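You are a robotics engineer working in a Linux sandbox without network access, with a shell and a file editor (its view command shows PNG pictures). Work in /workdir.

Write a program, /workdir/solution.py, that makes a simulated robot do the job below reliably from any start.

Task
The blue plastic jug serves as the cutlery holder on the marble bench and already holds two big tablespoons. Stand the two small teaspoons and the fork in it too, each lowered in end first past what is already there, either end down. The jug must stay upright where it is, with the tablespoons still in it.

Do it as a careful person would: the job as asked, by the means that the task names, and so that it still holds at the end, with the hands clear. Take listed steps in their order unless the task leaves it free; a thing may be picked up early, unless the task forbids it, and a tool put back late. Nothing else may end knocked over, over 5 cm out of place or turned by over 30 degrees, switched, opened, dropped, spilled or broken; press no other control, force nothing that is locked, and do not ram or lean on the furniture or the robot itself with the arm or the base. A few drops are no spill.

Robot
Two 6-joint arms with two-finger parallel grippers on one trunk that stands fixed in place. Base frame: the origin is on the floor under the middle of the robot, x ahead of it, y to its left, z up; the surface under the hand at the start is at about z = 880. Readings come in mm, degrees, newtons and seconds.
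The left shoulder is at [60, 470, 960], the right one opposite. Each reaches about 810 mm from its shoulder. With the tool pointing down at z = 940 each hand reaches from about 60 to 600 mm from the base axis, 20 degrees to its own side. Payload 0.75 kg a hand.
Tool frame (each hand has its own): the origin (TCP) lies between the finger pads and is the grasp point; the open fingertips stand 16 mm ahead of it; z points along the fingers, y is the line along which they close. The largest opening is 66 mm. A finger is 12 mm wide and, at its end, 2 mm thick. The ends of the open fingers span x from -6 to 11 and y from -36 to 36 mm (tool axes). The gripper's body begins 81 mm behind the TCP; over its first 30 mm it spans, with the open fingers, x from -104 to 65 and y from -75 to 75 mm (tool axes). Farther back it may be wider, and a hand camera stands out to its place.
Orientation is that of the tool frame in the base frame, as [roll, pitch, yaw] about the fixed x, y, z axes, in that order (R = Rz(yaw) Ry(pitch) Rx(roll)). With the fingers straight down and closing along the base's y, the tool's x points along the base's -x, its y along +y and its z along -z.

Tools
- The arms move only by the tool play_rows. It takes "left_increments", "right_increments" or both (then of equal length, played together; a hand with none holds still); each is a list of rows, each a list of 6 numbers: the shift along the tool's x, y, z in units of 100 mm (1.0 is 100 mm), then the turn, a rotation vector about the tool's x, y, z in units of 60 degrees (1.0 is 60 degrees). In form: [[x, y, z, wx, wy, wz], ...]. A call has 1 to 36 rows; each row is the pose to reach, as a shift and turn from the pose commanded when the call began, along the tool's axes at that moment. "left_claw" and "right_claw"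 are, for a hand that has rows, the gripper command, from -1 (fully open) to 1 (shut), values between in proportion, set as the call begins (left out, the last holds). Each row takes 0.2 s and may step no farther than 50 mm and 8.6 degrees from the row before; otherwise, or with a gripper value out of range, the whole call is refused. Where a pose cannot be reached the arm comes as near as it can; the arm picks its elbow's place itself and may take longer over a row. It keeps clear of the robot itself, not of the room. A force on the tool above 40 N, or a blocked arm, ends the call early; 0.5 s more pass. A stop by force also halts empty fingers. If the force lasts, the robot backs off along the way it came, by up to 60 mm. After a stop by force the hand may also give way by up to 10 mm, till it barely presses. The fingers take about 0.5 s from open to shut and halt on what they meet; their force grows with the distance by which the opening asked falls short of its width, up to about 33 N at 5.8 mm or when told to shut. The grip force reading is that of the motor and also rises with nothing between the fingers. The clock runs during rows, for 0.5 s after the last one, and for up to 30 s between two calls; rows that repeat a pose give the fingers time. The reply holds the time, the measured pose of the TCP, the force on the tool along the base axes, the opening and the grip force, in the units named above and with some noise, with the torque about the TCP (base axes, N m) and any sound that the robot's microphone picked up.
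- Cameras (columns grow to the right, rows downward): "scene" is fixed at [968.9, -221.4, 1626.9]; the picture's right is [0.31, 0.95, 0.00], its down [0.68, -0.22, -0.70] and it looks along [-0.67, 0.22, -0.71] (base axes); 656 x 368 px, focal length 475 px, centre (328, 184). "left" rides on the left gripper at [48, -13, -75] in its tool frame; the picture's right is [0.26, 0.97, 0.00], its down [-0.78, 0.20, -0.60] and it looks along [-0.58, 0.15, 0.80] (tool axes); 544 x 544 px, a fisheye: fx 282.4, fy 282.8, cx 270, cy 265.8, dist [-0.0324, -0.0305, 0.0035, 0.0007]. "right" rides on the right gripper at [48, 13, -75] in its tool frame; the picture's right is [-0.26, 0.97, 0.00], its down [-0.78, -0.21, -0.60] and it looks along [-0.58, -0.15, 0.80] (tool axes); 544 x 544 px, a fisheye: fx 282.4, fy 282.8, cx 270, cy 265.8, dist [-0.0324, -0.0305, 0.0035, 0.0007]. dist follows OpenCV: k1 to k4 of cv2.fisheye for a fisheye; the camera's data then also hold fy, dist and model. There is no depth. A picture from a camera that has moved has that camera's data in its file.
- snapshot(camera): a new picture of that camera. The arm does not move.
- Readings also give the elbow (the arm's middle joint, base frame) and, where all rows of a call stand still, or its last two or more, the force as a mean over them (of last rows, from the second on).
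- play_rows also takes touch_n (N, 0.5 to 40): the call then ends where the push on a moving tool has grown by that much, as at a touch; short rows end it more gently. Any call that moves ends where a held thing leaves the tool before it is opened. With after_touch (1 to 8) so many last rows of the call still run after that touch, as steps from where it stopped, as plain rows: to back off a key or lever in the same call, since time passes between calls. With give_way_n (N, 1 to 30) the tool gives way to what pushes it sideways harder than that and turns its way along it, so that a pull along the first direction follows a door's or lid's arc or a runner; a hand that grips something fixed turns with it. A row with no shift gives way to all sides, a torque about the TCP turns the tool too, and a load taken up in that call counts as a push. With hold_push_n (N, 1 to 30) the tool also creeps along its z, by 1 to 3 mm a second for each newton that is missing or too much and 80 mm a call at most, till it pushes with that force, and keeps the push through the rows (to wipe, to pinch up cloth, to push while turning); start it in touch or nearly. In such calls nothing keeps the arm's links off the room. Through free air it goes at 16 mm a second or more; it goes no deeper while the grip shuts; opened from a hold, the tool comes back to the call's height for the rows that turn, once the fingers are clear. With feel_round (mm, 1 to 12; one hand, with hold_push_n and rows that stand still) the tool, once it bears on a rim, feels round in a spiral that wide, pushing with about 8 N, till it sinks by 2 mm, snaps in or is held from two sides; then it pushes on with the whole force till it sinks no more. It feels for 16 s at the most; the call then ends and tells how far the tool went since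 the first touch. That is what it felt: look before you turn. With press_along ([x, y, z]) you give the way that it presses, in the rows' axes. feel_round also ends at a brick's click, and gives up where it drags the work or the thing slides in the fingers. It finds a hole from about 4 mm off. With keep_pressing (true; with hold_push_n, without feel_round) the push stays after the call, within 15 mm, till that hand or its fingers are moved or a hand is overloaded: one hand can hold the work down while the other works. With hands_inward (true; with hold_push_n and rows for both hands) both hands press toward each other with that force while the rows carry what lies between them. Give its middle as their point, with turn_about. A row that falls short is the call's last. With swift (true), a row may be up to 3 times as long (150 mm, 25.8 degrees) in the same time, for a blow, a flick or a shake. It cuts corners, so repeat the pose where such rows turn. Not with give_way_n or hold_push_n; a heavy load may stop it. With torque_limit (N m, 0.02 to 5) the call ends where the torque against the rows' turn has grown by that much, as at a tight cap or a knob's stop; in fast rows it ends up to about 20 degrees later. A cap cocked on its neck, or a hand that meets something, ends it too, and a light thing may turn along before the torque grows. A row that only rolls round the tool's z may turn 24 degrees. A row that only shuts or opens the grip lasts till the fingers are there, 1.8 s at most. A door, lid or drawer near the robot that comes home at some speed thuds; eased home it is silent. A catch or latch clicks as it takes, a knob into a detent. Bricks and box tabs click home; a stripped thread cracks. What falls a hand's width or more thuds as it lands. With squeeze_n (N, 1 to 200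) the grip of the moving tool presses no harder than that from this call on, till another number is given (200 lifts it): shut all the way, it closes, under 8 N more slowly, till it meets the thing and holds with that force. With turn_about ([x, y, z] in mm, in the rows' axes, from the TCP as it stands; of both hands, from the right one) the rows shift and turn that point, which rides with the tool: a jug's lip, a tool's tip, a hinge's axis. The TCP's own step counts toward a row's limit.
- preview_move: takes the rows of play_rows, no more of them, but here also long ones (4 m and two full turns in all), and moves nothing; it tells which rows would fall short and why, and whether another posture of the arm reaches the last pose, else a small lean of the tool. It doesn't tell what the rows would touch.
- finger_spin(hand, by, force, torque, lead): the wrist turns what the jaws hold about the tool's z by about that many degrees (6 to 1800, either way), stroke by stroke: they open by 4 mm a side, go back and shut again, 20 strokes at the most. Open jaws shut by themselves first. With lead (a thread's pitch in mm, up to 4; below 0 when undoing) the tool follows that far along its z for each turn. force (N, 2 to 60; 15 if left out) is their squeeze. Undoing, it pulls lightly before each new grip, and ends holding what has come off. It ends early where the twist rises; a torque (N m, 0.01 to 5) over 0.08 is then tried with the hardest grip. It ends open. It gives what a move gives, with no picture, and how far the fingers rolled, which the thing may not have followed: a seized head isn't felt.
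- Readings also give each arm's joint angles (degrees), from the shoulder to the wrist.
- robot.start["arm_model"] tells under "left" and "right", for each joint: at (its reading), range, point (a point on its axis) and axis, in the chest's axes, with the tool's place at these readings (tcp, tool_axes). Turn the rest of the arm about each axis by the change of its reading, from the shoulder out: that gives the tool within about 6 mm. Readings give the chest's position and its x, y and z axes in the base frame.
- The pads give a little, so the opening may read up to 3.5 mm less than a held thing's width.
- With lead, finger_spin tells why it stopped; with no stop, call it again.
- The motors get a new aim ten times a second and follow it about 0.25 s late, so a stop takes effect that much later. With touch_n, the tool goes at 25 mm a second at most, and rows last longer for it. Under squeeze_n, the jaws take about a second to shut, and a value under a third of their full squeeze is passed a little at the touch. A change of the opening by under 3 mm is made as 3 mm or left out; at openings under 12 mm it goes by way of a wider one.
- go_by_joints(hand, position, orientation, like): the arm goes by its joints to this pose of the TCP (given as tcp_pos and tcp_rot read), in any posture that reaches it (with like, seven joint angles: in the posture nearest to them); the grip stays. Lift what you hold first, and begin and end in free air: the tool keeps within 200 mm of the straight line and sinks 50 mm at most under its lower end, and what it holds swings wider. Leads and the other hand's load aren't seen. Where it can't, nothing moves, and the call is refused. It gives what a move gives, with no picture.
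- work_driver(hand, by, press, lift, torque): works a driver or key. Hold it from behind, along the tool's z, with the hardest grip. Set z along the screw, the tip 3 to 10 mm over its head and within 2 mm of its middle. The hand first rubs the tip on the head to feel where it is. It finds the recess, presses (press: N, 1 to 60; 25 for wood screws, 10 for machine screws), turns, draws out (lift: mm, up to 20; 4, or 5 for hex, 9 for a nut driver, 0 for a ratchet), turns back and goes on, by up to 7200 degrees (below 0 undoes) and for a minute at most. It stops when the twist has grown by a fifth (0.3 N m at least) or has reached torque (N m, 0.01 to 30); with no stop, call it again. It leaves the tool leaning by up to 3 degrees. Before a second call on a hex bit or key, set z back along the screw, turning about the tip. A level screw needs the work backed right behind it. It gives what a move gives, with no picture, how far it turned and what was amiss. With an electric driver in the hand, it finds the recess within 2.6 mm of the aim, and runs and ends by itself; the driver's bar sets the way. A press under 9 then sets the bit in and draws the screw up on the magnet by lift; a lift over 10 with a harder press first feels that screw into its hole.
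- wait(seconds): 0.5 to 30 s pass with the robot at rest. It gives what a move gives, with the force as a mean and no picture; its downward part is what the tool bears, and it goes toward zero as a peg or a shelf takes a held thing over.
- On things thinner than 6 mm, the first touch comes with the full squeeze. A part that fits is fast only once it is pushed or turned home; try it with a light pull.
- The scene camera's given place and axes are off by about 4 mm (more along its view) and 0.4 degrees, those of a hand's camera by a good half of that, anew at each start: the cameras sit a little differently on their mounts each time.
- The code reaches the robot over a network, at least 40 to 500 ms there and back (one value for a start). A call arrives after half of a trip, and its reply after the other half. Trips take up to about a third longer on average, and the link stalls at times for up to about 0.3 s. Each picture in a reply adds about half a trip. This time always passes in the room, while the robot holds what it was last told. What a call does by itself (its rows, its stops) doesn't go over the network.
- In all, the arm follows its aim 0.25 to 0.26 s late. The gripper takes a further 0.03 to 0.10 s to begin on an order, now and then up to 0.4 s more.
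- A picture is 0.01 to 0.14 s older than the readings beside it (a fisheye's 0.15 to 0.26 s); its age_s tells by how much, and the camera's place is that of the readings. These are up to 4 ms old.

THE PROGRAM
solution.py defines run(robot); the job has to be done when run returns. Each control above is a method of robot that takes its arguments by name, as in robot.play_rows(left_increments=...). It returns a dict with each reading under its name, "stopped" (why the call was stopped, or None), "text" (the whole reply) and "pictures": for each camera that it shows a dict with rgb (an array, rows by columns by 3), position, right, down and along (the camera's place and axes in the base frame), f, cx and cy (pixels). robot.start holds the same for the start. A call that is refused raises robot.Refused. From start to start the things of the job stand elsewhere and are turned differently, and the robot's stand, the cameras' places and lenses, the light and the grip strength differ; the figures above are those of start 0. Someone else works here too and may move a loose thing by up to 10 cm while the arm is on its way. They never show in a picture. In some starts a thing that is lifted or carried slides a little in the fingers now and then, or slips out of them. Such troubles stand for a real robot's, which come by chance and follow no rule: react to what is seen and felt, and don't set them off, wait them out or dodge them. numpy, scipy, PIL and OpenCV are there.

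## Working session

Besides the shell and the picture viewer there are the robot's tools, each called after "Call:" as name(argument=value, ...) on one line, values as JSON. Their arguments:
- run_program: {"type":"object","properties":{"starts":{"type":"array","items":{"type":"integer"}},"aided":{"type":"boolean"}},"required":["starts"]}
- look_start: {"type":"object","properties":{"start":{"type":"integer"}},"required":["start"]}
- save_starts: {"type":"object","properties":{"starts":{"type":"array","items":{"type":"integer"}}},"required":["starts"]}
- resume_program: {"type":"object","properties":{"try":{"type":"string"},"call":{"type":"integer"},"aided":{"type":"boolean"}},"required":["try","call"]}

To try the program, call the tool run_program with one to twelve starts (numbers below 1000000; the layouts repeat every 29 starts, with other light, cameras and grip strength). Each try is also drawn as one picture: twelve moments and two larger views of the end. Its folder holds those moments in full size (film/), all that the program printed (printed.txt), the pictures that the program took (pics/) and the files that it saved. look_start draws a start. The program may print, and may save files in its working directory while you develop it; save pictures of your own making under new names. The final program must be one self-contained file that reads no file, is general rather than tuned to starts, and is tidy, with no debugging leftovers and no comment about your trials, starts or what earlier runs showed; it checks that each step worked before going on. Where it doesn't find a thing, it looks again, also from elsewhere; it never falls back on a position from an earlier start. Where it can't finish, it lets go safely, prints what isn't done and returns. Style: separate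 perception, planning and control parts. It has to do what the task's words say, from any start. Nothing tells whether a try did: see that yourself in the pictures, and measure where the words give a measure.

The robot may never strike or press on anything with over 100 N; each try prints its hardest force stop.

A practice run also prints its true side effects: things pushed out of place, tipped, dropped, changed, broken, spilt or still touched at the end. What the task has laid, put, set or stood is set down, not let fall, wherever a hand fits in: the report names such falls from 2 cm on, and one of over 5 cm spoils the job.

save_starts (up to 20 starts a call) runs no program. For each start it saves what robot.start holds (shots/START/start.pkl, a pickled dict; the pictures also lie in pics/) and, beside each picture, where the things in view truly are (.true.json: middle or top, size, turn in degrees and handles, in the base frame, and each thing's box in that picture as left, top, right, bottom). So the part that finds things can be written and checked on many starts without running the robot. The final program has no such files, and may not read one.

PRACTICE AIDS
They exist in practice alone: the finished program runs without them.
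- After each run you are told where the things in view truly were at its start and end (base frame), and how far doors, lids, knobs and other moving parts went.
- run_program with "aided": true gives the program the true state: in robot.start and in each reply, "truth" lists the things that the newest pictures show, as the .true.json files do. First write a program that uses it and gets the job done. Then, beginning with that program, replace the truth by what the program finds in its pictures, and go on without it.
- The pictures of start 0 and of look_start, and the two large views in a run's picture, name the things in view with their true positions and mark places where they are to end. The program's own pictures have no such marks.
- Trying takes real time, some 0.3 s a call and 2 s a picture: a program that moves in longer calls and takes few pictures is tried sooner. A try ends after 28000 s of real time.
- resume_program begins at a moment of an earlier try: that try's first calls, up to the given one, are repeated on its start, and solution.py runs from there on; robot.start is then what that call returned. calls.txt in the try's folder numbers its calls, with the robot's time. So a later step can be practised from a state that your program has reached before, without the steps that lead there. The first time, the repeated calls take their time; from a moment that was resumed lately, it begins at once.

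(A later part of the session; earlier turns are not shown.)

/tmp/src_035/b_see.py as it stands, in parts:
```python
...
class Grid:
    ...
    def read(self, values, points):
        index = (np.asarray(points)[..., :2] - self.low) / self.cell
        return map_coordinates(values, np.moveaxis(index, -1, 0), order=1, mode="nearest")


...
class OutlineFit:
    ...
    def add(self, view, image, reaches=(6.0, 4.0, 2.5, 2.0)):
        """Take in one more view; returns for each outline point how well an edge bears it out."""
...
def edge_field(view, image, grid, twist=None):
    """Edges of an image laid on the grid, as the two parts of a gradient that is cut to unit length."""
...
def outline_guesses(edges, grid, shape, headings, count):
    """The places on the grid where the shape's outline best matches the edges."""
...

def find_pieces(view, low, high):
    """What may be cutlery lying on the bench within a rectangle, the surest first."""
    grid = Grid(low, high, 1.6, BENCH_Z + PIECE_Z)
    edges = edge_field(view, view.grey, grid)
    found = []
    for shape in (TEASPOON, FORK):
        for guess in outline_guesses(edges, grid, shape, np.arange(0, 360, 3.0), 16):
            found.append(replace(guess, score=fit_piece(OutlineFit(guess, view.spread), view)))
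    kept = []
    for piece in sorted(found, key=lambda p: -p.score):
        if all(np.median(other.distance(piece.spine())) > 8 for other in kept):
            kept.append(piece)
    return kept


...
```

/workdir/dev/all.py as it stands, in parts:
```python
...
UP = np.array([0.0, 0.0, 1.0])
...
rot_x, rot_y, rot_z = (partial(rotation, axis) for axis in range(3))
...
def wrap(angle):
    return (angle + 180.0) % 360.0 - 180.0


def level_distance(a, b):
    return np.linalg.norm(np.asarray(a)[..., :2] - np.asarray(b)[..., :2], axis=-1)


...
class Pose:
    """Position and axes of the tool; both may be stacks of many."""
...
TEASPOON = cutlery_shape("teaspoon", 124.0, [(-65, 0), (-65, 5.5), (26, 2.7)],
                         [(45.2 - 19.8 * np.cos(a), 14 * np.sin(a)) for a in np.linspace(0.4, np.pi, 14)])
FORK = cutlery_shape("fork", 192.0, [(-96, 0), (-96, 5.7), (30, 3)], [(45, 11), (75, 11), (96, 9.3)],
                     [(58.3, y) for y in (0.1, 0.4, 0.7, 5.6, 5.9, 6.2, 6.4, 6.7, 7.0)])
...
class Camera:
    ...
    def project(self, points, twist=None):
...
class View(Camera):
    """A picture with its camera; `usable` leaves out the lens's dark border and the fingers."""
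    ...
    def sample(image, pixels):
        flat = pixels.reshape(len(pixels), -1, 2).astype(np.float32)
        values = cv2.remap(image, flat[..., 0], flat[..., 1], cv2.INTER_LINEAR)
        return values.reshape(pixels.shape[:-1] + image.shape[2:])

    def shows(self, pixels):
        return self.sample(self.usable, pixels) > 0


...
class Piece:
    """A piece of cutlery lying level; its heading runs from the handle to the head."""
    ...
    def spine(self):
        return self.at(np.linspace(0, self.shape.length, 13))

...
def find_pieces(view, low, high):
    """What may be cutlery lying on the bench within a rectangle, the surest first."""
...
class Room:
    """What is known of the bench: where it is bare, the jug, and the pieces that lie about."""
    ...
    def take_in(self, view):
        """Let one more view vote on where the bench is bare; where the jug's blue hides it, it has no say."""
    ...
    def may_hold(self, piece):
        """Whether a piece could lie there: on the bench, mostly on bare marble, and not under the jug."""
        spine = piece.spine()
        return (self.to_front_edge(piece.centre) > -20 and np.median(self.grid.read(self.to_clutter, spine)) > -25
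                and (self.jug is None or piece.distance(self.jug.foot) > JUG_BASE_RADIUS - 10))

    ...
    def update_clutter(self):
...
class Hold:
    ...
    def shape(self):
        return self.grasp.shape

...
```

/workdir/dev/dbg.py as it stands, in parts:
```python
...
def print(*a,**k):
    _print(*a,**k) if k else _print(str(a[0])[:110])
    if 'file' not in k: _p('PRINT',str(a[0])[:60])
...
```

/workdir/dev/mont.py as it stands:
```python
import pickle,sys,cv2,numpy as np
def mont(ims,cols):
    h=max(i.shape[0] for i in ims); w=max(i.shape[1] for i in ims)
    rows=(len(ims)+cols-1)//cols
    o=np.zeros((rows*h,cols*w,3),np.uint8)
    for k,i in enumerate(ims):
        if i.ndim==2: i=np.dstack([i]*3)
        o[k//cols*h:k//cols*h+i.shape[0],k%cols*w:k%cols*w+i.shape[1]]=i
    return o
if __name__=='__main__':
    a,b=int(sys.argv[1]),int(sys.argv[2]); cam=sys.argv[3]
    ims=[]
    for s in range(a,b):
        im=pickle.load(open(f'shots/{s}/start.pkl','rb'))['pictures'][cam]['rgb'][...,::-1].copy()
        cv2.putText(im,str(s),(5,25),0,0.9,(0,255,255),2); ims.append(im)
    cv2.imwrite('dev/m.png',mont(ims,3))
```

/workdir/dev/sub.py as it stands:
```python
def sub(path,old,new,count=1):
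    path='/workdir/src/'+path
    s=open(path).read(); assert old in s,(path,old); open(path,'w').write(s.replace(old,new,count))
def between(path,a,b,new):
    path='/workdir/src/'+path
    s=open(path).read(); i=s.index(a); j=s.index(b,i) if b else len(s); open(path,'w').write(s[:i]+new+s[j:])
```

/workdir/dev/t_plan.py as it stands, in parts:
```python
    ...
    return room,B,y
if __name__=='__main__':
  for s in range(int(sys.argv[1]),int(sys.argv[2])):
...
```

```bash
cd /workdir; grep -v "steps\|tabs\|  rim" runs/037_start131/trace.txt | cut -c1-190 | head -90; ls dev; ls shots | tr '\n' ' '
```

```text
[   13] find_pieces #0 f(388,-240,42)0.65 t(521,285,66)0.65 t(502,-118,15)0.39 t(512,-136,15)0.38 (4.5s)
[   23] fit_rim #1 (array([ 411.2,   24.2, 1003.4]), array([ 1.4, 14.4, -6.6]), array([ 0.1, -0.6,  0. ])) 
[   23] set_sectors stems [312, 318, 324, 330, 336] handle [309.] 
[   23]    in jug tablespoon r30 side339 z964 [884.0, 1045.0] tilt117
[   23]    in jug tablespoon r41 side321 z971 [880.0, 1061.0] tilt95
[   27] find_pieces #2 t(516,291,66)0.56 t(678,280,-3)0.40 f(647,334,-96)0.34 f(623,372,87)0.34 (2.5s)
[   27] plan_move left c14.9 from65 lean0 spin0 roll0 t(380,160,30)0.00 
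[   35] track_piece #3 0.60 [518.6 295.3 887.   65.    1.3  -1.2  -0. ] 
[   38] track_piece mid #4 0.58 [521.5 294.7 887.   64.7   0.9  -2.7  -0.5] 
[   56] touch_down err [-0.5  0.2 -2.2] from [-0.8  0.3 10.5]
[   58] grip left 0.0 -> 6.8 F32.7 at [523.1 298.3 897. ] [-6.0, 1.8, 4.2] q[20. 33. 73.  2. 77. 84.] 
[   61]    held #5 w 6.8 model [519.3 291.  927.4] true-model [-0.3 -3.  -1.4] dyaw1 dtilt-3 [922.0, 930.0] jug []
[   81] touch_down err [0.  0.2 1.5] from [ 0.4  0.  15.1]
[   83] grip left 22.0 -> 21.6 F0.1 at [384.1 161.2 897.8] [-4.7, 4.6, 5.1] q[44. 23. 90. -0. 67. 74.] 
[   89] find_pieces #6 t(405,315,-99)0.55 f(290,214,-90)0.35 f(237,256,87)0.32 t(466,14,-45)0.26 (2.4s)
[   94] find_pieces #7 f(248,410,-90)0.45 t(541,375,-141)0.40 f(288,343,84)0.39 f(238,290,81)0.37 (2.4s)
[  101] find_pieces #8 f(282,257,90)0.41 t(243,374,-87)0.38 f(592,335,84)0.38 t(285,406,-90)0.33 (2.4s)
[  109] find_pieces #9 f(530,361,-141)0.45 t(684,275,-3)0.41 t(594,107,-75)0.35 t(641,163,-3)0.35 (2.3s)
[  115] find_pieces #10 t(575,84,-138)0.46 f(604,284,87)0.43 t(692,251,-6)0.40 t(657,396,108)0.37 (2.3s)
[  130] find_pieces #11 f(391,-224,42)0.82 t(514,-128,15)0.21 t(530,-103,-153)0.19 f(671,-290,-3)0.19 (2.3s)
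[  135] find_pieces #12 f(391,-224,42)0.84 t(612,32,-57)0.44 f(676,-292,-3)0.30 f(530,-101,30)0.26 (2.4s)
[  144] find_pieces #13 t(235,569,90)0.44 t(438,688,-177)0.43 f(280,652,-180)0.38 f(468,633,-144)0.36 (2.3s)
[  149] find_pieces #14 f(289,361,-90)0.35 f(235,440,-90)0.09 t(192,358,-90)0.05 t(196,448,-93)0.04 (2.3s)
[  154] find_pieces #15 t(406,312,-99)0.49 f(291,240,-90)0.35 t(465,-2,-54)0.27 f(238,313,84)0.14 (2.2s)
[  160] find_pieces #16 t(289,49,-87)0.42 t(513,48,-18)0.41 f(286,-26,90)0.41 f(292,155,-93)0.39 (2.3s)
[  171] find_pieces #17 f(390,-229,42)0.81 f(302,-165,87)0.25 t(456,-152,33)0.18 t(512,-133,15)0.16 (2.4s)
[  176] find_pieces #18 t(374,-253,42)0.42 f(304,-272,87)0.21 f(246,-391,-93)0.15 f(307,-167,-90)0.14 (2.3s)
[  181] find_pieces #19 f(403,-237,42)0.47 f(302,-452,87)0.20 t(238,-541,-96)0.13 f(204,-546,-93)0.02 (2.3s)
[  187] find_pieces #20 t(587,-333,90)0.21 f(585,-482,87)0.20 f(672,-578,-3)0.18 t(646,-373,0)0.13 (2.4s)
[  192] find_pieces #21 f(396,-228,39)0.77 t(459,-160,-138)0.31 f(518,-245,-138)0.27 t(515,-136,-159)0.22 (2.2s)
[  204] find_pieces #22 t(702,-40,-108)0.45 t(560,-77,-126)0.37 f(529,-84,-147)0.36 t(720,-50,33)0.35 (2.1s)
[  209] find_pieces #23 f(401,281,-99)0.41 f(540,368,-144)0.41 t(364,67,39)0.40 t(428,352,78)0.38 (2.3s)
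[  214] find_pieces #24 f(708,393,-90)0.38 f(531,366,-141)0.38 f(620,387,87)0.34 t(678,355,-180)0.33 (2.2s)
[  219] find_pieces #25 t(356,694,-177)0.42 f(444,696,0)0.41 t(617,441,-96)0.40 t(400,644,-159)0.35 (2.3s)
[  233] find_pieces #26 f(396,-230,42)0.82 t(260,-260,87)0.32 f(306,-194,-90)0.24 f(300,-348,87)0.16 (2.5s)
[  233] plan_move right c8.7 from73 lean0 spin0 roll0 f(410,-230,75)0.00 
[  241] track_piece #27 0.88 [ 389.6 -234.2  878.5   41.2   -1.1    1.7    0. ] 
[  244] track_piece mid #28 0.87 [ 392.2 -231.9  879.8   40.4   -0.1    0.6   -0.7] 
[  261] touch_down err [ 0.2 -0.   3.3] from [-0.1 -0.5 14.3]
[  263] grip right 0.0 -> 7.5 F33.2 at [ 380.9 -247.9  895.3] [9.8, 0.8, 12.7] q[ 35.  13. 106.  -1.  60.  -6.] 
[  266]    held #29 w 7.5 model [ 391.2 -230.   925.4] true-model [-0.2  1.   1.6] dyaw2 dtilt0 [922.0, 932.0] jug []
[  286] touch_down err [ 2.3 -1.4 -0.9] from [ 0.4 -1.3 14.9]
[  289] grip right 22.0 -> 21.6 F0.1 at [ 407.  -249.6  895.4] [-3.1, -1.7, -1.2] q[ 32.  16. 100.  -0.  63. -42.] 
[  296] find_pieces #30 f(413,-230,75)0.90 f(269,-264,-93)0.31 t(579,-344,-102)0.23 t(464,-154,45)0.21 (2.2s)
[  296] plan_move right c2.5 from68 lean43.0 spin0.0 roll0.0  
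[  304] track_piece #31 0.67 [ 410.  -230.7  879.7   74.8    0.7   -0.3   -0. ] 
[  307] track_piece mid #32 0.55 [ 408.5 -230.5  879.3   75.3    0.6    0.     0.5] 
[  324] touch_down err [0.4 0.2 1.5] from [-0.4 -0.2 14.3]
[  326] grip right 0.0 -> 7.5 F33.4 at [ 399.8 -258.4  895.9] [0.3, -2.0, 9.5] q[  15.    7.  126.   64.   41. -108.] 
[  329]    held #33 w 7.5 model [ 407.5 -231.   922.6] true-model [ 1.5 -1.   3.4] dyaw0 dtilt0 [922.0, 931.0] jug []
[  339] fit_rim #34 (array([ 410.8,   19.3, 1003.3]), array([-0.4, -4.9, -6.7]), array([ 0.7,  0.2, -0. ])) 
[  344]    held #35 w 7.5 model [ 400.7   37.8 1111.2] true-model [ 1.3 -3.8  3.8] dyaw1 dtilt0 [1019.0, 1211.0] jug [409.0, 17.0]
[  344] find_pivot #36 0 
[  368] touch_down err [-2.9  1.1 13.4] from [-2.5  1.2 26. ]
[  370]    held #41 w 7.5 model [413.   62.  990.9] true-model [ 0.  -2.   4.1] dyaw1 dtilt1 [899.0, 1091.0] jug []
[  373] grip right 22.0 -> 21.6 F0.0 at [ 408.1   53.1 1024. ] [-3.6, -4.9, -3.6] q[ 54.  32.  59.   9.  52. 162.] 
[  373] placed [ 4.5 25.6  4. ] side 80.0 swing [13.  -9.3  0. ] c2.5 drift0
[  373] set_sectors stems [312, 318, 324, 330, 336] handle [309.] 
[  381] fit_rim #44 (array([ 411.2,   19.2, 1007.2]), array([-0. , -5. , -2.8]), array([ 0.1, -0.1, -0. ])) 
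[  381] set_sectors stems [315, 321, 327, 333, 339] handle [309.] 
[  381]    in jug fork r44 side87 z979 [883.0, 1075.0] tilt82
[  381]    in jug tablespoon r41 side321 z971 [880.0, 1061.0] tilt95
[  381]    in jug tablespoon r30 side340 z965 [882.0, 1047.0] tilt115
[  381] new_side 84.0 
[  381] PRINT A fork stands in the jug.
[  387] find_pieces #45 t(377,146,30)0.53 t(499,-118,12)0.40 t(579,-357,-87)0.34 t(577,-445,87)0.32 (4.3s)
[  396] find_pieces #46 t(374,158,30)0.52 t(282,-24,-90)0.38 f(292,235,-90)0.35 t(289,328,-3)0.33 (2.2s)
[  396] plan_move right c10.0 from19 lean48.0 spin0.0 roll0.0  
[  411] track_piece #47 0.68 [370.2 155.2 883.5  30.5  -1.4   1.5   0. ] 
[  414] track_piece mid #48 0.62 [369.9 156.1 882.9  31.7  -1.6   1.6   1.1] 
[  435] touch_down err [ 0.2  1.9 -2.5] from [-0.1  0.8 14.2]
[  437] grip right 0.0 -> 9.9 F32.9 at [324.  133.  895.2] [-1.7, -4.1, 4.0] q[ 76.  46.  64. -52.  42.  77.] 
[  439]    held #49 w 9.9 model [369.9 150.8 907.4] true-model [ 7.1 -0.8  2.6] dyaw-1 dtilt-0 [906.0, 915.0] jug [409.0, 17.0]
[  451] fit_rim #50 (array([ 411.3,   17.5, 1004.4]), array([ 1.3,  8.5, -5.6]), array([ 0.1,  0.1, -0. ])) 
[  456]    held #51 w 9.9 model [ 422.4   38.1 1078.9] true-model [ 1.6 -3.1 -2.9] dyaw1 dtilt0 [1014.0, 1138.0] jug [409.0, 17.0]
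[  456] find_pivot #52 0 
[  482] touch_down err [-1.6  1.5  4.4] from [ 2.1  4.7 18.6]
[  483]    held #57 w 9.9 model [420.7  48.9 949.8] true-model [ 0.3 -2.9 -1.8] dyaw1 dtilt0 [886.0, 1010.0] jug []
[  486] grip right 22.0 -> 21.8 F0.1 at [417.7  42.7 998.9] [-7.4, -10.0, -4.8] q[ 54.  34.  57.   5.  56. 171.] 
[  486] placed [10.5 18.2  4. ] side 60.0 swing [12.9 -9.4  0. ] c10.0 drift8
[  486] set_sectors stems [315, 321, 327, 333, 339] handle [309.] 
[  494] fit_rim #60 (array([ 412.2,   18.7, 1007.1]), array([ 2.2,  9.7, -2.9]), array([ 0.1, -0.1, -0. ])) 
[  494] set_sectors stems [315, 321, 333, 339] handle [309.] 
[  494]    in jug teaspoon r35 side66 z945 [883.0, 1007.0] tilt77
[  494]    in jug fork r44 side87 z979 [884.0, 1075.0] tilt83
[  494]    in jug tablespoon r40 side320 z971 [880.0, 1061.0] tilt95
[  494]    in jug tablespoon r26 side339 z964 [877.0, 1050.0] tilt105
[  494] new_side 57.0 
[  494] PRINT A teaspoon stands in the jug.
[  501] find_pieces #61 t(513,-114,-153)0.41 t(579,-357,-87)0.34 t(577,-445,87)0.30 t(510,-136,15)0.30 (5.3s)
all.py
arm0.py
base.py
build.sh
cam.py
dbg.py
e1.py
e2.py
e3.py
e4.py
e5.py
e6.py
e7.py
e8.py
inject.py
kin.py
lib.py
m.png
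m1.png
m2.png
m4.png
m6.png
mk_rel.py
mont.py
o1.txt
o2.txt
pics.py
score.pkl
score2.pkl
show.py
sub.py
sum.py
t_all.py
t_body.py
t_cal.py
t_desc.py
t_find.py
t_floor.py
t_force.py
t_g.py
t_held.py
t_jug.py
t_jug2.py
t_land.py
t_lean.py
t_mask.py
t_mask2.py
t_mask3.py
t_moved.py
t_nadir.py
t_nadir2.py
t_occ.py
t_occ2.py
t_occ3.py
t_occ4.py
t_one.py
t_over.py
t_over2.py
t_pair.py
t_parts.py
t_piv.py
t_plan.py
t_plan2.py
t_plan3.py
t_plan4.py
t_rect.py
t_rel.py
t_score.py
t_score2.py
t_score3.py
t_stem1.py
t_stem2.py
t_stem3.py
t_stem4.py
t_steps.py
t_tail.py
t_tail2.py
t_tail3.py
t_tb.py
t_td.py
t_track.py
t_x.py
tr.sh
wave.sh
x1.py
x2.py
0 1 10 11 12 13 14 15 16 17 18 19 2 20 21 22 23 24 25 26 27 28 29 3 30 31 32 33 34 35 36 37 38 39 4 5 6 7 8 9 
```

```bash
cd /workdir; cat dev/show.py; cat dev/lib.py; python3 dev/show.py 037_start131 6 7 8 15 16 23
```

```text
import pickle,sys,cv2,numpy as np,glob
sys.path.insert(0,'/workdir/dev')
from mont import mont
ims=[]; crop=False
for a in sys.argv[1:]:
    if a=='crop': crop=True; continue
    if '_' in a: name=a; log=pickle.load(open(f'/workdir/runs/{a}/log.pkl','rb')); continue
    l=log[int(a)]; im=l['pic']['rgb'][...,::-1].copy()
    if im.shape[1]>544: im=cv2.resize(im,None,fx=400/656,fy=400/656,interpolation=cv2.INTER_AREA)
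    elif crop: im=cv2.resize(im[0:300,122:422],(400,400),interpolation=cv2.INTER_CUBIC)
    else: im=cv2.resize(im,(400,400),interpolation=cv2.INTER_AREA)
    cv2.putText(im,f"{name[4:]} #{a} {l.get('tag','')}",(5,18),0,.5,(0,255,255),1); ims.append(im)
cv2.imwrite('/workdir/dev/m.png',mont(ims,min(4,len(ims))))
import glob,pickle,json,sys,time,os
os.environ['OMP_NUM_THREADS']='1'
src=''.join(open(f).read() for f in sorted(glob.glob('/workdir/src/[a-y]_*.py')))
import types
S=types.ModuleType('S'); sys.modules['S']=S
exec(compile(src,'/workdir/dev/all.py','exec'),S.__dict__); open('/workdir/dev/all.py','w').write(src)
from S import *
from mont import mont
np.set_printoptions(suppress=True,precision=1,linewidth=220)
cv2.setNumThreads(1)
def start(s):
    st=pickle.load(open(f'/workdir/shots/{s}/start.pkl','rb')); T={}
    for c in('scene','left','right'):
        for x in json.load(open(f'/workdir/shots/{s}/pics/000_{c}.true.json'))['things']: T[x['name']+str(x.get('centre'))]=x
    return st,list(T.values())
def pose_of(r,h): return Pose(np.array(r[h+'_tcp_pos'],float),Rotation.from_euler('xyz',r[h+'_tcp_rot'],degrees=True).as_matrix())
def start_view(st,c): return View(st['pictures'][c]) if c=='scene' else View(st['pictures'][c],pose_of(st,c),66)
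```

View /workdir/dev/m.png

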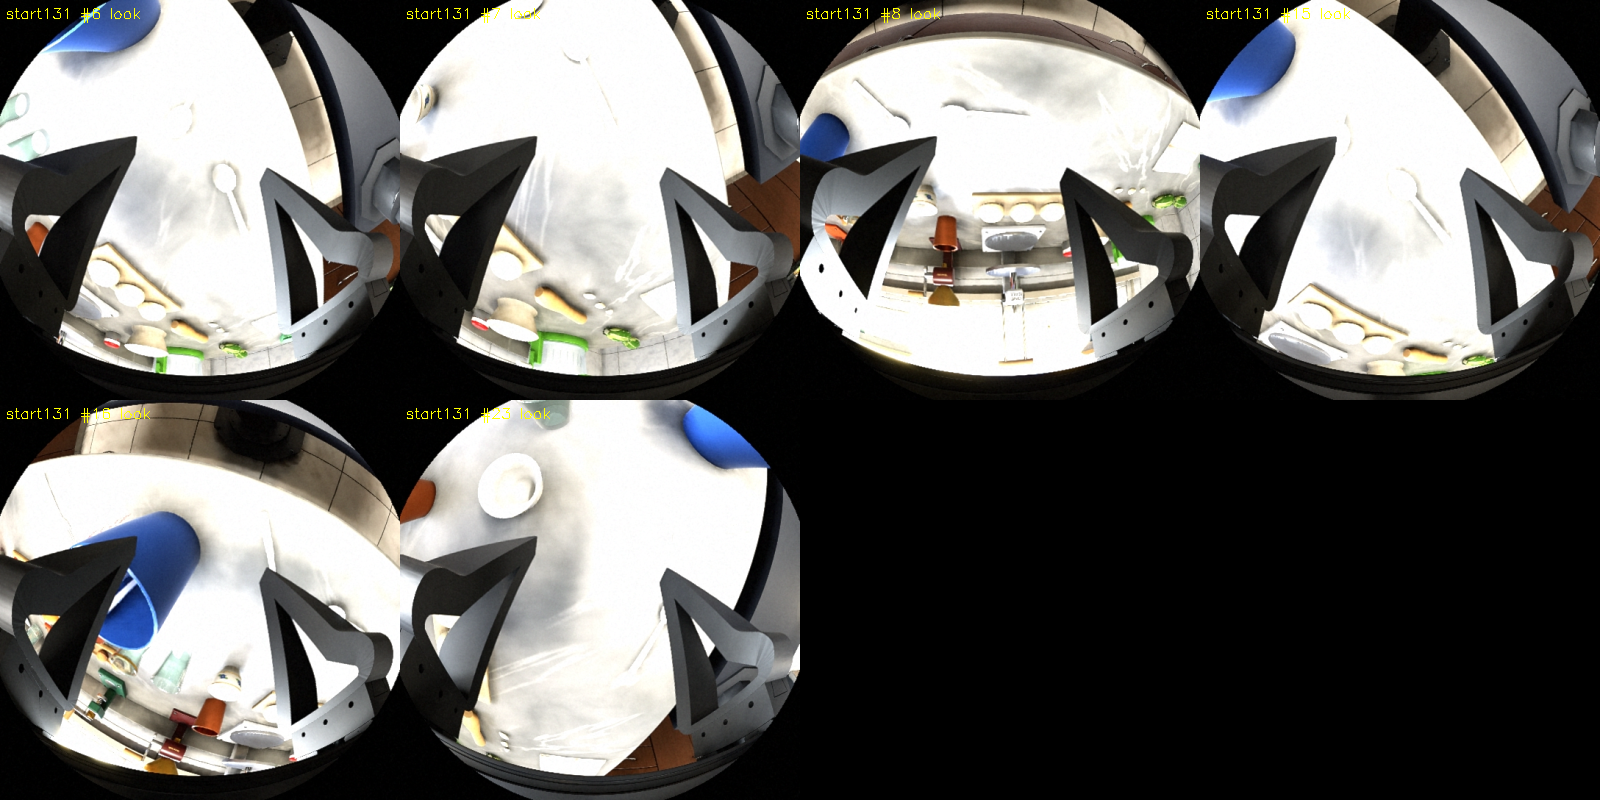

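```bash
cd /workdir/dev; cat > t_gl1.py <<'E'
from lib import *
log=pickle.load(open('/workdir/runs/037_start131/log.pkl','rb'))
ims=[]
for i,(r0,c0) in ((6,(110,200)),(7,(20,180)),(8,(90,60)),(15,(180,220)),(0,(60,400)),(61,(60,400))):
    im=log[i]['pic']['rgb'][r0:r0+200,c0:c0+200].astype(np.float32)
    flat=im[im.mean(2)>250]; print(i,flat.mean(0),flat.std(0),len(flat))
    g=np.clip((im-215)*255/40,0,255).astype(np.uint8)
    ims.append(cv2.resize(g[...,::-1],(400,400),interpolation=cv2.INTER_NEAREST))
cv2.imwrite('m.png',mont(ims,3))
E
python3 t_gl1.py; cat t_score3.py | head -60; ls ../runs | wc -l; ls ../runs/*/log.pkl | wc -l
```

```text
6 [254.2 254.2 253.8] [1.2 1.2 1.9] 26126
7 [254.2 254.2 254. ] [1.2 1.2 1.5] 38465
8 [254.2 254.2 253.5] [1.2 1.2 2.4] 22939
15 [254.2 254.2 253.8] [1.2 1.2 2. ] 24331
0 [248.2 255.  255. ] [4.8 0.1 0.4] 152
61 [247.3 255.  255. ] [5.  0.1 0.1] 256
from lib import *
O=pickle.load(open('score2.pkl','rb'))
from t_plan import start
edge={}
def ev(name,fn):
    T={};F=[];Ot=[]
    for o in O:
        sh=TEASPOON if o['n']=='teaspoon' else FORK; s=fn(o,sh)
        if o['kind']=='T':
            if o['off']<190: k=(o['r'],o['i'],o['n'],round(o['c'][0]/60),round(o['c'][1]/60)); T[k]=max(T.get(k,0),s)
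        elif o['kind']=='F': F.append((s,o['r'][4:],o['i'],o['n'][0],o['c'][:2].round().tolist(),o['h']))
    t=np.array(list(T.values())); F.sort(reverse=True)
    print(name,len(t),'true pct 2,5,10,25,50',(100*np.percentile(t,[2,5,10,25,50])).round(),'false top',(100*np.array([f[0] for f in F])[[0,1,2,5,10,20,50]]).round())
    return T,F
ev('base',lambda o,sh:outline_score(sh,o['sup']))
def glare(o,sh,k=.96,v=.3):
    sup=np.where((o['outer']>k*o['top'])&~(o['sup']>v),v,o['sup']); return outline_score(sh,sup)
for k in(.97,.94):
    for v in(.3,.5): T,F=ev(f'glare{k},{v}',lambda o,sh:glare(o,sh,k,v))
def bright(o,sh,k=.94,v=.5):
    sup=np.where((o['outer']>k*o['top'])&~(o['sup']>v)&(sh.parts>1),v,o['sup'])
    return outline_score(sh,sup)
T,F=ev('head only',bright)
print(F[:12]); print(sorted((round(v,2),k[0][4:],k[1],k[2]) for k,v in T.items())[:14])
print('----')
sc=lambda o:glare(o,TEASPOON if o['n']=='teaspoon' else FORK,.94,.5)
for kind in 'TF':
    X=[o for o in O if o['kind']==kind and sc(o)>.42 and (kind=='F' or o['off']<230)]
    for name,f in(('outer p15',lambda o:np.percentile(o['outer'],15)/o['top']),('inner p25',lambda o:np.percentile(o['inner'],25)/o['top']),('nan',lambda o:np.isnan(o['sup']).mean())):
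        print(kind,len(X),name,(100*np.percentile([f(o) for o in X],[0,2,10,25,50,75,90,100])).round())
def full(o,sh):
    return glare(o,sh,.94,.5)*min(1,np.percentile(o['outer'],15)/o['top']/.5)*min(1,np.percentile(o['inner'],25)/o['top']/.8)
T,F=ev('full',full); print([(round(float(f[0]),2),*f[1:]) for f in F[:8]])
128
99
```

View /workdir/dev/m.png

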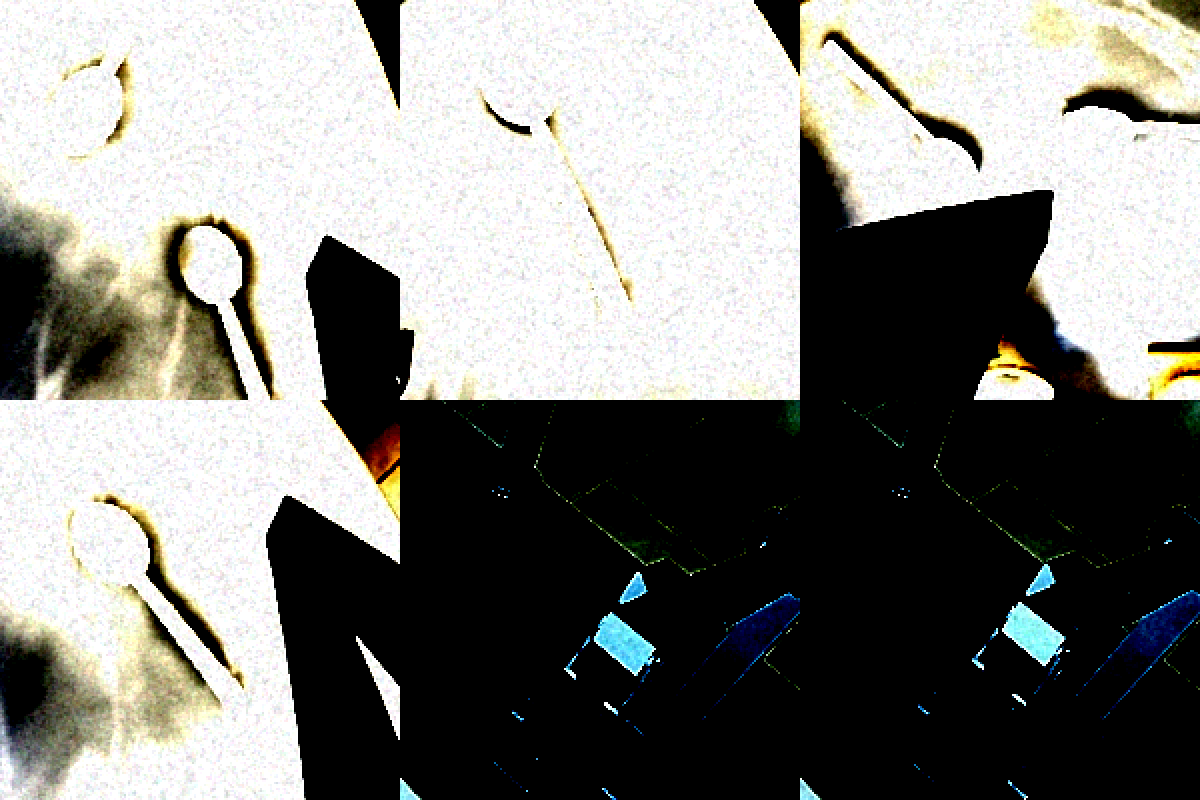

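```bash
cd /workdir/dev; cat > t_gl2.py <<'E'
from lib import *
D=[];rows=[]
for f in sorted(glob.glob('/workdir/runs/*/log.pkl')):
    run=f.split('/')[-2]
    try: log=pickle.load(open(f,'rb'))
    except Exception as e: continue
    sat={}
    for i,l in enumerate(log):
        if l.get('tag')!='look' or l['cam']=='scene' or l.get('pose') is None: continue
        g=l['pic']['rgb'].min(axis=2); s=(g[:300,100:440]>248).mean(); sat.setdefault(l['cam'][0],[]).append(s)
        if l.get('truth') is not None and l['width']>60:
            P=[t for t in l['truth'] if t['name'] in('teaspoon','fork') and t['centre'][2]<890]
            D.append(dict(run=run,i=i,sat=s,n=len(P),l=l))
    rows.append((run,{k:round(float(np.mean(v)),2) for k,v in sat.items()}))
seen={}
for r,s in rows: seen[r[9:]]=s
print(sorted(((max(s.values()),k) for k,s in seen.items() if s),reverse=True))
print(len(D),sum(d['n']>0 for d in D),np.percentile([d['sat'] for d in D],[25,50,75,90,99]))
pickle.dump(D,open('/tmp/looks.pkl','wb'))
E
python3 t_gl2.py; grep -n "tag" ../dev/dbg.py | head -3; python3 - <<'E'
import pickle,collections
D=pickle.load(open('/tmp/looks.pkl','rb'))
print(collections.Counter(d['run'][:3] for d in D))
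print([t for t in D[-1]['l']['truth']][:3])
E
```

```text
[(0.47, '131'), (0.18, '9'), (0.15, '10'), (0.1, '39'), (0.08, '44'), (0.06, '105'), (0.05, '12'), (0.05, '106'), (0.04, '6'), (0.04, '3'), (0.04, '22'), (0.04, '130'), (0.04, '127'), (0.04, '114'), (0.03, '5'), (0.03, '43'), (0.03, '4'), (0.03, '26'), (0.03, '23'), (0.03, '108'), (0.02, '20'), (0.02, '17'), (0.02, '15'), (0.02, '146'), (0.02, '14'), (0.02, '125'), (0.02, '103'), (0.02, '100'), (0.01, '8'), (0.01, '52'), (0.01, '31'), (0.01, '28'), (0.01, '25'), (0.01, '24'), (0.01, '2'), (0.01, '19'), (0.01, '18'), (0.01, '145'), (0.01, '120'), (0.01, '116'), (0.01, '104'), (0.01, '102'), (0.01, '1'), (0.01, '0'), (0.0, '7'), (0.0, '54'), (0.0, '27'), (0.0, '21'), (0.0, '16'), (0.0, '141'), (0.0, '139'), (0.0, '13'), (0.0, '11')]
1066 982 [0.  0.  0.  0.1 0.4]
19:                _L.append(dict(n=s.n,cam=c,pic=o['pictures'][c],pose=(a.pose.position,a.pose.axes) if a else None,width=a.width if a else None,q=a.joints if a else None,truth=o.get('truth'),tag=traceback.extract_stack()[-3].name))
39:def _held(arm,tag):
44:    _J.robot.snapshot(camera=arm.hand); _L[-1]['tag']=tag; _L[-1]['grasp']=(h.shape.name,h.grasp.from_end,h.grasp.lean,h.grasp.spin,h.grasp.roll)
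Counter({'018': 153, '021': 144, '019': 131, '037': 122, '020': 115, '013': 96, '032': 78, '016': 64, '017': 60, '034': 51, '036': 27, '023': 17, '012': 5, '011': 3})
[{'name': 'teaspoon', 'centre': [500.0, 80.0, 927.0], 'size': [27.0, 124.0, 7.0], 'yaw': 66.0, 'tilt': 136, 'foot_top_z': [881.0, 972.0]}, {'name': 'fork', 'centre': [538.0, 95.0, 978.0], 'size': [23.0, 192.0, 7.0], 'yaw': 107.0, 'tilt': 78, 'foot_top_z': [883.0, 1073.0]}, {'name': 'dough ball', 'centre': [720.0, 475.0, 909.0], 'size': [62.0, 62.0, 35.0], 'yaw': 90.0, 'tilt': 0, 'foot_top_z': [892.0, 927.0]}]
```

```bash
cd /workdir/dev; cat > t_gl3.py <<'E'
from lib import *
import random
D=pickle.load(open('/tmp/looks.pkl','rb')); random.seed(1)
D=[d for d in D if d['n']>0]
hot=[d for d in D if d['sat']>0.12]
rest=[d for d in D if d['sat']<0.12]
sets={'hot':hot[-45:],'sim':random.sample(rest,40),'norm':random.sample(rest,40)}
rng=np.random.default_rng(0)
out=[]
for name,ds in sets.items():
    for d in ds:
        l=d['l']; pic=dict(l['pic'])
        if name=='sim':
            im=pic['rgb'].astype(np.float32); g=im[:300,100:440].min(axis=2); k=255/np.percentile(g[g>90],55)
            pic['rgb']=np.clip(np.minimum(im*k,255)+rng.normal(0,2,im.shape),0,255).astype(np.uint8)
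        v=View(pic,Pose(*l['pose']),l['width'])
        # target: bench point under the picture's aim
        a=Pose(*l['pose']).axes@rot_y(-13)@UP; t=v.position+a*(884-v.position[2])/a[2]
        out.append(dict(set=name,run=d['run'],i=d['i'],pic=pic,pose=l['pose'],width=l['width'],target=t,truth=l['truth']))
pickle.dump(out,open('/tmp/gl.pkl','wb')); print(len(out),{k:len(v) for k,v in sets.items()})
E
python3 t_gl3.py
cat > t_gl4.py <<'E'
from lib import *
G=pickle.load(open('/tmp/gl.pkl','rb'))
def variant(name,v):
    lo=v.rgb.min(axis=2)
    if name=='base': return
    if name=='min': v.grey=lo
    if name.startswith('st'):
        k,a=map(float,name[2:].split(','))
        v.grey=v.grey+k*(np.clip(cv2.GaussianBlur(lo,(0,0),0.5),a,252)-a)
def run(name,G=G):
    R=[]
    for g in G:
        v=View(g['pic'],Pose(*g['pose']),g['width']); room=Room(); room.take_in(v); room.front_edge=170
        v.plain=v.grey; variant(name,v)
        P=[t for t in g['truth'] if t['name'] in('teaspoon','fork') and t['centre'][2]<890]
        found=find_pieces(v,g['target']-210,g['target']+210)
        used=set()
        for t in P:
            c=np.array(t['centre']); 
            m=[p for p in found if level_distance(p.centre,c)<35 and abs(wrap(2*(p.heading-t['yaw']-90)))<30]
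            used|={id(p) for p in m}
            ok=[p.score for p in m if p.shape.name==t['name']]
            sh=TEASPOON if t['name']=='teaspoon' else FORK
            vis=v.shows(v.project(Piece(sh,c,t['yaw']+90).spine())).mean()
            R.append(('T',g['set'],g['run'],g['i'],t['name'],max(ok,default=0),level_distance(c,g['target']),vis))
            R+= [('W',g['set'],g['run'],g['i'],p.shape.name,p.score,0,0) for p in m if p.shape.name!=t['name']]
        R+=[('F',g['set'],g['run'],g['i'],p.shape.name,p.score,p.centre[:2].round().tolist(),p.heading) for p in found if id(p) not in used and room.may_hold(p) and p.score>.3]
    return R
def report(name,R):
    for s in('hot','sim','norm'):
        T=np.array([r[5] for r in R if r[0]=='T' and r[1]==s and r[6]<150 and r[7]>.8]); F=sorted([r[5] for r in R if r[0]=='F' and r[1]==s],reverse=True)
        W=sorted([r[5] for r in R if r[0]=='W' and r[1]==s],reverse=True)
        print(name,s,len(T),'true low',(100*np.sort(T)[:12]).round().astype(int),'med',round(100*np.median(T)),'false',(100*np.array(F[:6])).round().astype(int),'wrong',(100*np.array(W[:3])).round().astype(int))
if __name__=='__main__':
  for name in sys.argv[1:]:
    R=run(name); pickle.dump(R,open(f'/tmp/gl_{name}.pkl','wb')); report(name,R)
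E
grep -n "self.white\|view.white\|view.grey" ../src/*.py
```

```text
125 {'hot': 45, 'sim': 40, 'norm': 40}
../src/b_see.py:52:        self.white = np.percentile(self.grey, 99.8)
../src/b_see.py:215:    shape, support = fit.shape, fit.add(view, view.grey, *reaches)
../src/b_see.py:221:    inside, outside, beside = view.sample(view.grey, fit.pixels(view, fit.state, points)) / view.white
../src/b_see.py:231:    edges = edge_field(view, view.grey, grid)
../src/b_see.py:252:        edges = edge_field(view, view.grey, grid, twist)
../src/c_see2.py:114:    down, right = np.gradient(cv2.GaussianBlur(view.grey, (0, 0), 1.2))
```

```bash
cd /workdir/dev; python3 - <<'E'
import sys; sys.path.insert(0,'/workdir/dev')
from sub import *
sub('b_see.py',"        self.white = np.percentile(self.grey, 99.8)\n","        self.white = np.percentile(self.grey, 99.8)\n        self.relief = self.grey\n")
sub('b_see.py',"fit.add(view, view.grey, *reaches)","fit.add(view, view.relief, *reaches)")
sub('b_see.py',"edges = edge_field(view, view.grey, grid)","edges = edge_field(view, view.relief, grid)")
sub('b_see.py',"edges = edge_field(view, view.grey, grid, twist)","edges = edge_field(view, view.relief, grid, twist)")
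E
sed -i 's/v.grey=lo$/v.relief=lo/; s/v.grey=v.grey+k/v.relief=v.grey+k/' t_gl4.py
(python3 t_gl4.py base > /tmp/a.txt 2>&1 &  python3 t_gl4.py st2,230 > /tmp/b.txt 2>&1; wait); cat /tmp/a.txt /tmp/b.txt
```

```text
base hot 34 true low [ 0  0  0  0  0  0  0 50 52 52 55 55] med 57 false [52 47 46 46 45 45] wrong [41]
base sim 22 true low [ 0  0  0  0  0 44 46 50 51 52 54 55] med 54 false [48 47 46 46 45 45] wrong [42 29]
base norm 23 true low [55 57 57 59 60 62 63 65 65 69 70 71] med 71 false [54 42 40 39 36 34] wrong []
st2,230 hot 34 true low [ 0  0  0  0  0  0 49 55 56 56 56 58] med 66 false [52 50 48 48 47 47] wrong []
st2,230 sim 22 true low [ 0  0  0 48 52 53 53 55 56 56 57 59] med 58 false [53 52 49 49 48 47] wrong [45]
st2,230 norm 23 true low [52 55 56 58 62 63 65 65 68 69 69 71] med 71 false [52 42 36 36 36 36] wrong []
```

```bash
cd /workdir/dev; cat > t_gl5.py <<'E'
from lib import *
G=pickle.load(open('/tmp/gl.pkl','rb')); R=pickle.load(open(f'/tmp/gl_{sys.argv[1]}.pkl','rb'))
ims=[]
for r in R:
    bad=(r[0]=='T' and r[6]<150 and r[7]>.8 and r[5]<float(sys.argv[2])) or (r[0]=='F' and r[5]>float(sys.argv[3]))
    if not bad: continue
    g=next(g for g in G if (g['set'],g['run'],g['i'])==r[1:4]); v=View(g['pic'],Pose(*g['pose']),g['width'])
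    sh=TEASPOON if r[4]=='teaspoon' else FORK
    if r[0]=='T':
        t=min((t for t in g['truth'] if t['name']==r[4]),key=lambda t:abs(level_distance(np.array(t['centre']),g['target'])-r[6])); p=Piece(sh,np.array(t['centre']),t['yaw']+90)
    else: p=Piece(sh,np.r_[r[6],884.],r[7])
    im=g['pic']['rgb'][...,::-1].copy()
    for q in v.project(p.spine()[[0,-1]]): cv2.circle(im,tuple(q.astype(int).tolist()),2,(0,0,255),-1)
    c=np.clip(v.project(p.centre).astype(int),110,434); im=cv2.resize(im[c[1]-110:c[1]+110,c[0]-110:c[0]+110],(280,280))
    cv2.putText(im,f"{r[0]} {r[1]} {r[2][9:]}#{r[3]} {r[4][0]} {r[5]:.2f}",(3,14),0,.45,(255,0,0),1); ims.append(im)
cv2.imwrite('m.png',mont(ims[:15],5)); print(len(ims))
E
python3 t_gl5.py st2,230 0.45 0.495
```

```text
14
```

View /workdir/dev/m.png

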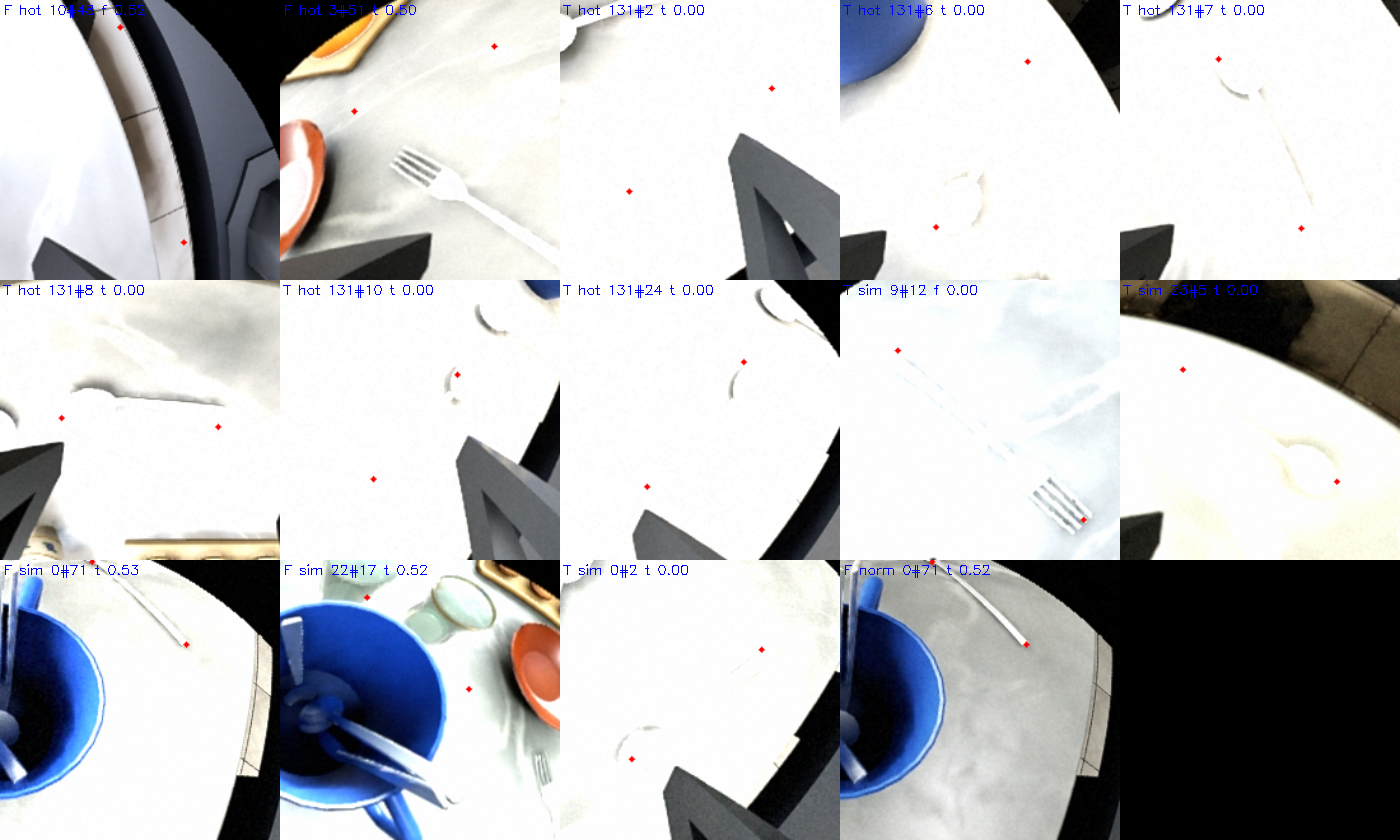

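```bash
cd /workdir/dev; python3 - <<'E'
import sys; sys.path.insert(0,'/workdir/dev')
from sub import *
sub('b_see.py','''def find_pieces(view, low, high):
    """What may be cutlery lying on the bench within a rectangle, the surest first."""''','''def find_pieces(view, low, high, plausible):
    """What may be cutlery lying on the bench at plausible places within a rectangle, the surest first."""''')
sub('b_see.py','''        for guess in outline_guesses(edges, grid, shape, np.arange(0, 360, 3.0), 16):
''','''        for guess in list(filter(plausible, outline_guesses(edges, grid, shape, np.arange(0, 360, 3.0), 120)))[:16]:
''')
E
python3 - <<'E'
import re
s=open('/workdir/dev/t_gl4.py').read()
s=s.replace("room.take_in(v); room.front_edge=170","room.take_in(v); room.front_edge=EDGE.get(g['run'],170); room.update_clutter()")
s=s.replace("g['target']+210)","g['target']+210,room.may_hold)")
s=s.replace("def variant","""EDGE={}
for r in {g['run'] for g in G}:
    l=pickle.load(open(f'/workdir/runs/{r}/log.pkl','rb')); sc=[x for x in l if x['cam']=='scene']
    rm=Room(); rm.take_in(View(sc[0]['pic'])) if sc else None; EDGE[r]=rm.front_edge
def variant""")
open('/workdir/dev/t_gl4.py','w').write(s)
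E
(python3 t_gl4.py base > /tmp/a.txt 2>&1 &  python3 t_gl4.py st2,230 > /tmp/b.txt 2>&1; wait); cat /tmp/a.txt /tmp/b.txt
```

```text
base hot 34 true low [ 0  0  0  0  0 46 48 50 52 52 55 55] med 57 false [52 47 46 46 45 44] wrong [41 18 15]
base sim 22 true low [ 0  0  0  0 44 44 46 50 51 52 54 55] med 54 false [49 47 46 46 46 46] wrong [42 35 29]
base norm 23 true low [55 57 57 59 60 62 63 65 65 69 70 71] med 71 false [54 42 40 39 36 34] wrong [20]
st2,230 hot 34 true low [ 0  0  0  0  0 48 49 55 56 56 56 58] med 66 false [52 50 48 48 47 47] wrong [28]
st2,230 sim 22 true low [ 0  0 48 48 52 53 53 55 56 56 57 59] med 58 false [53 52 49 49 48 47] wrong [45 44 38]
st2,230 norm 23 true low [52 55 56 58 62 63 65 65 68 69 69 71] med 71 false [52 42 39 37 36 36] wrong []
```

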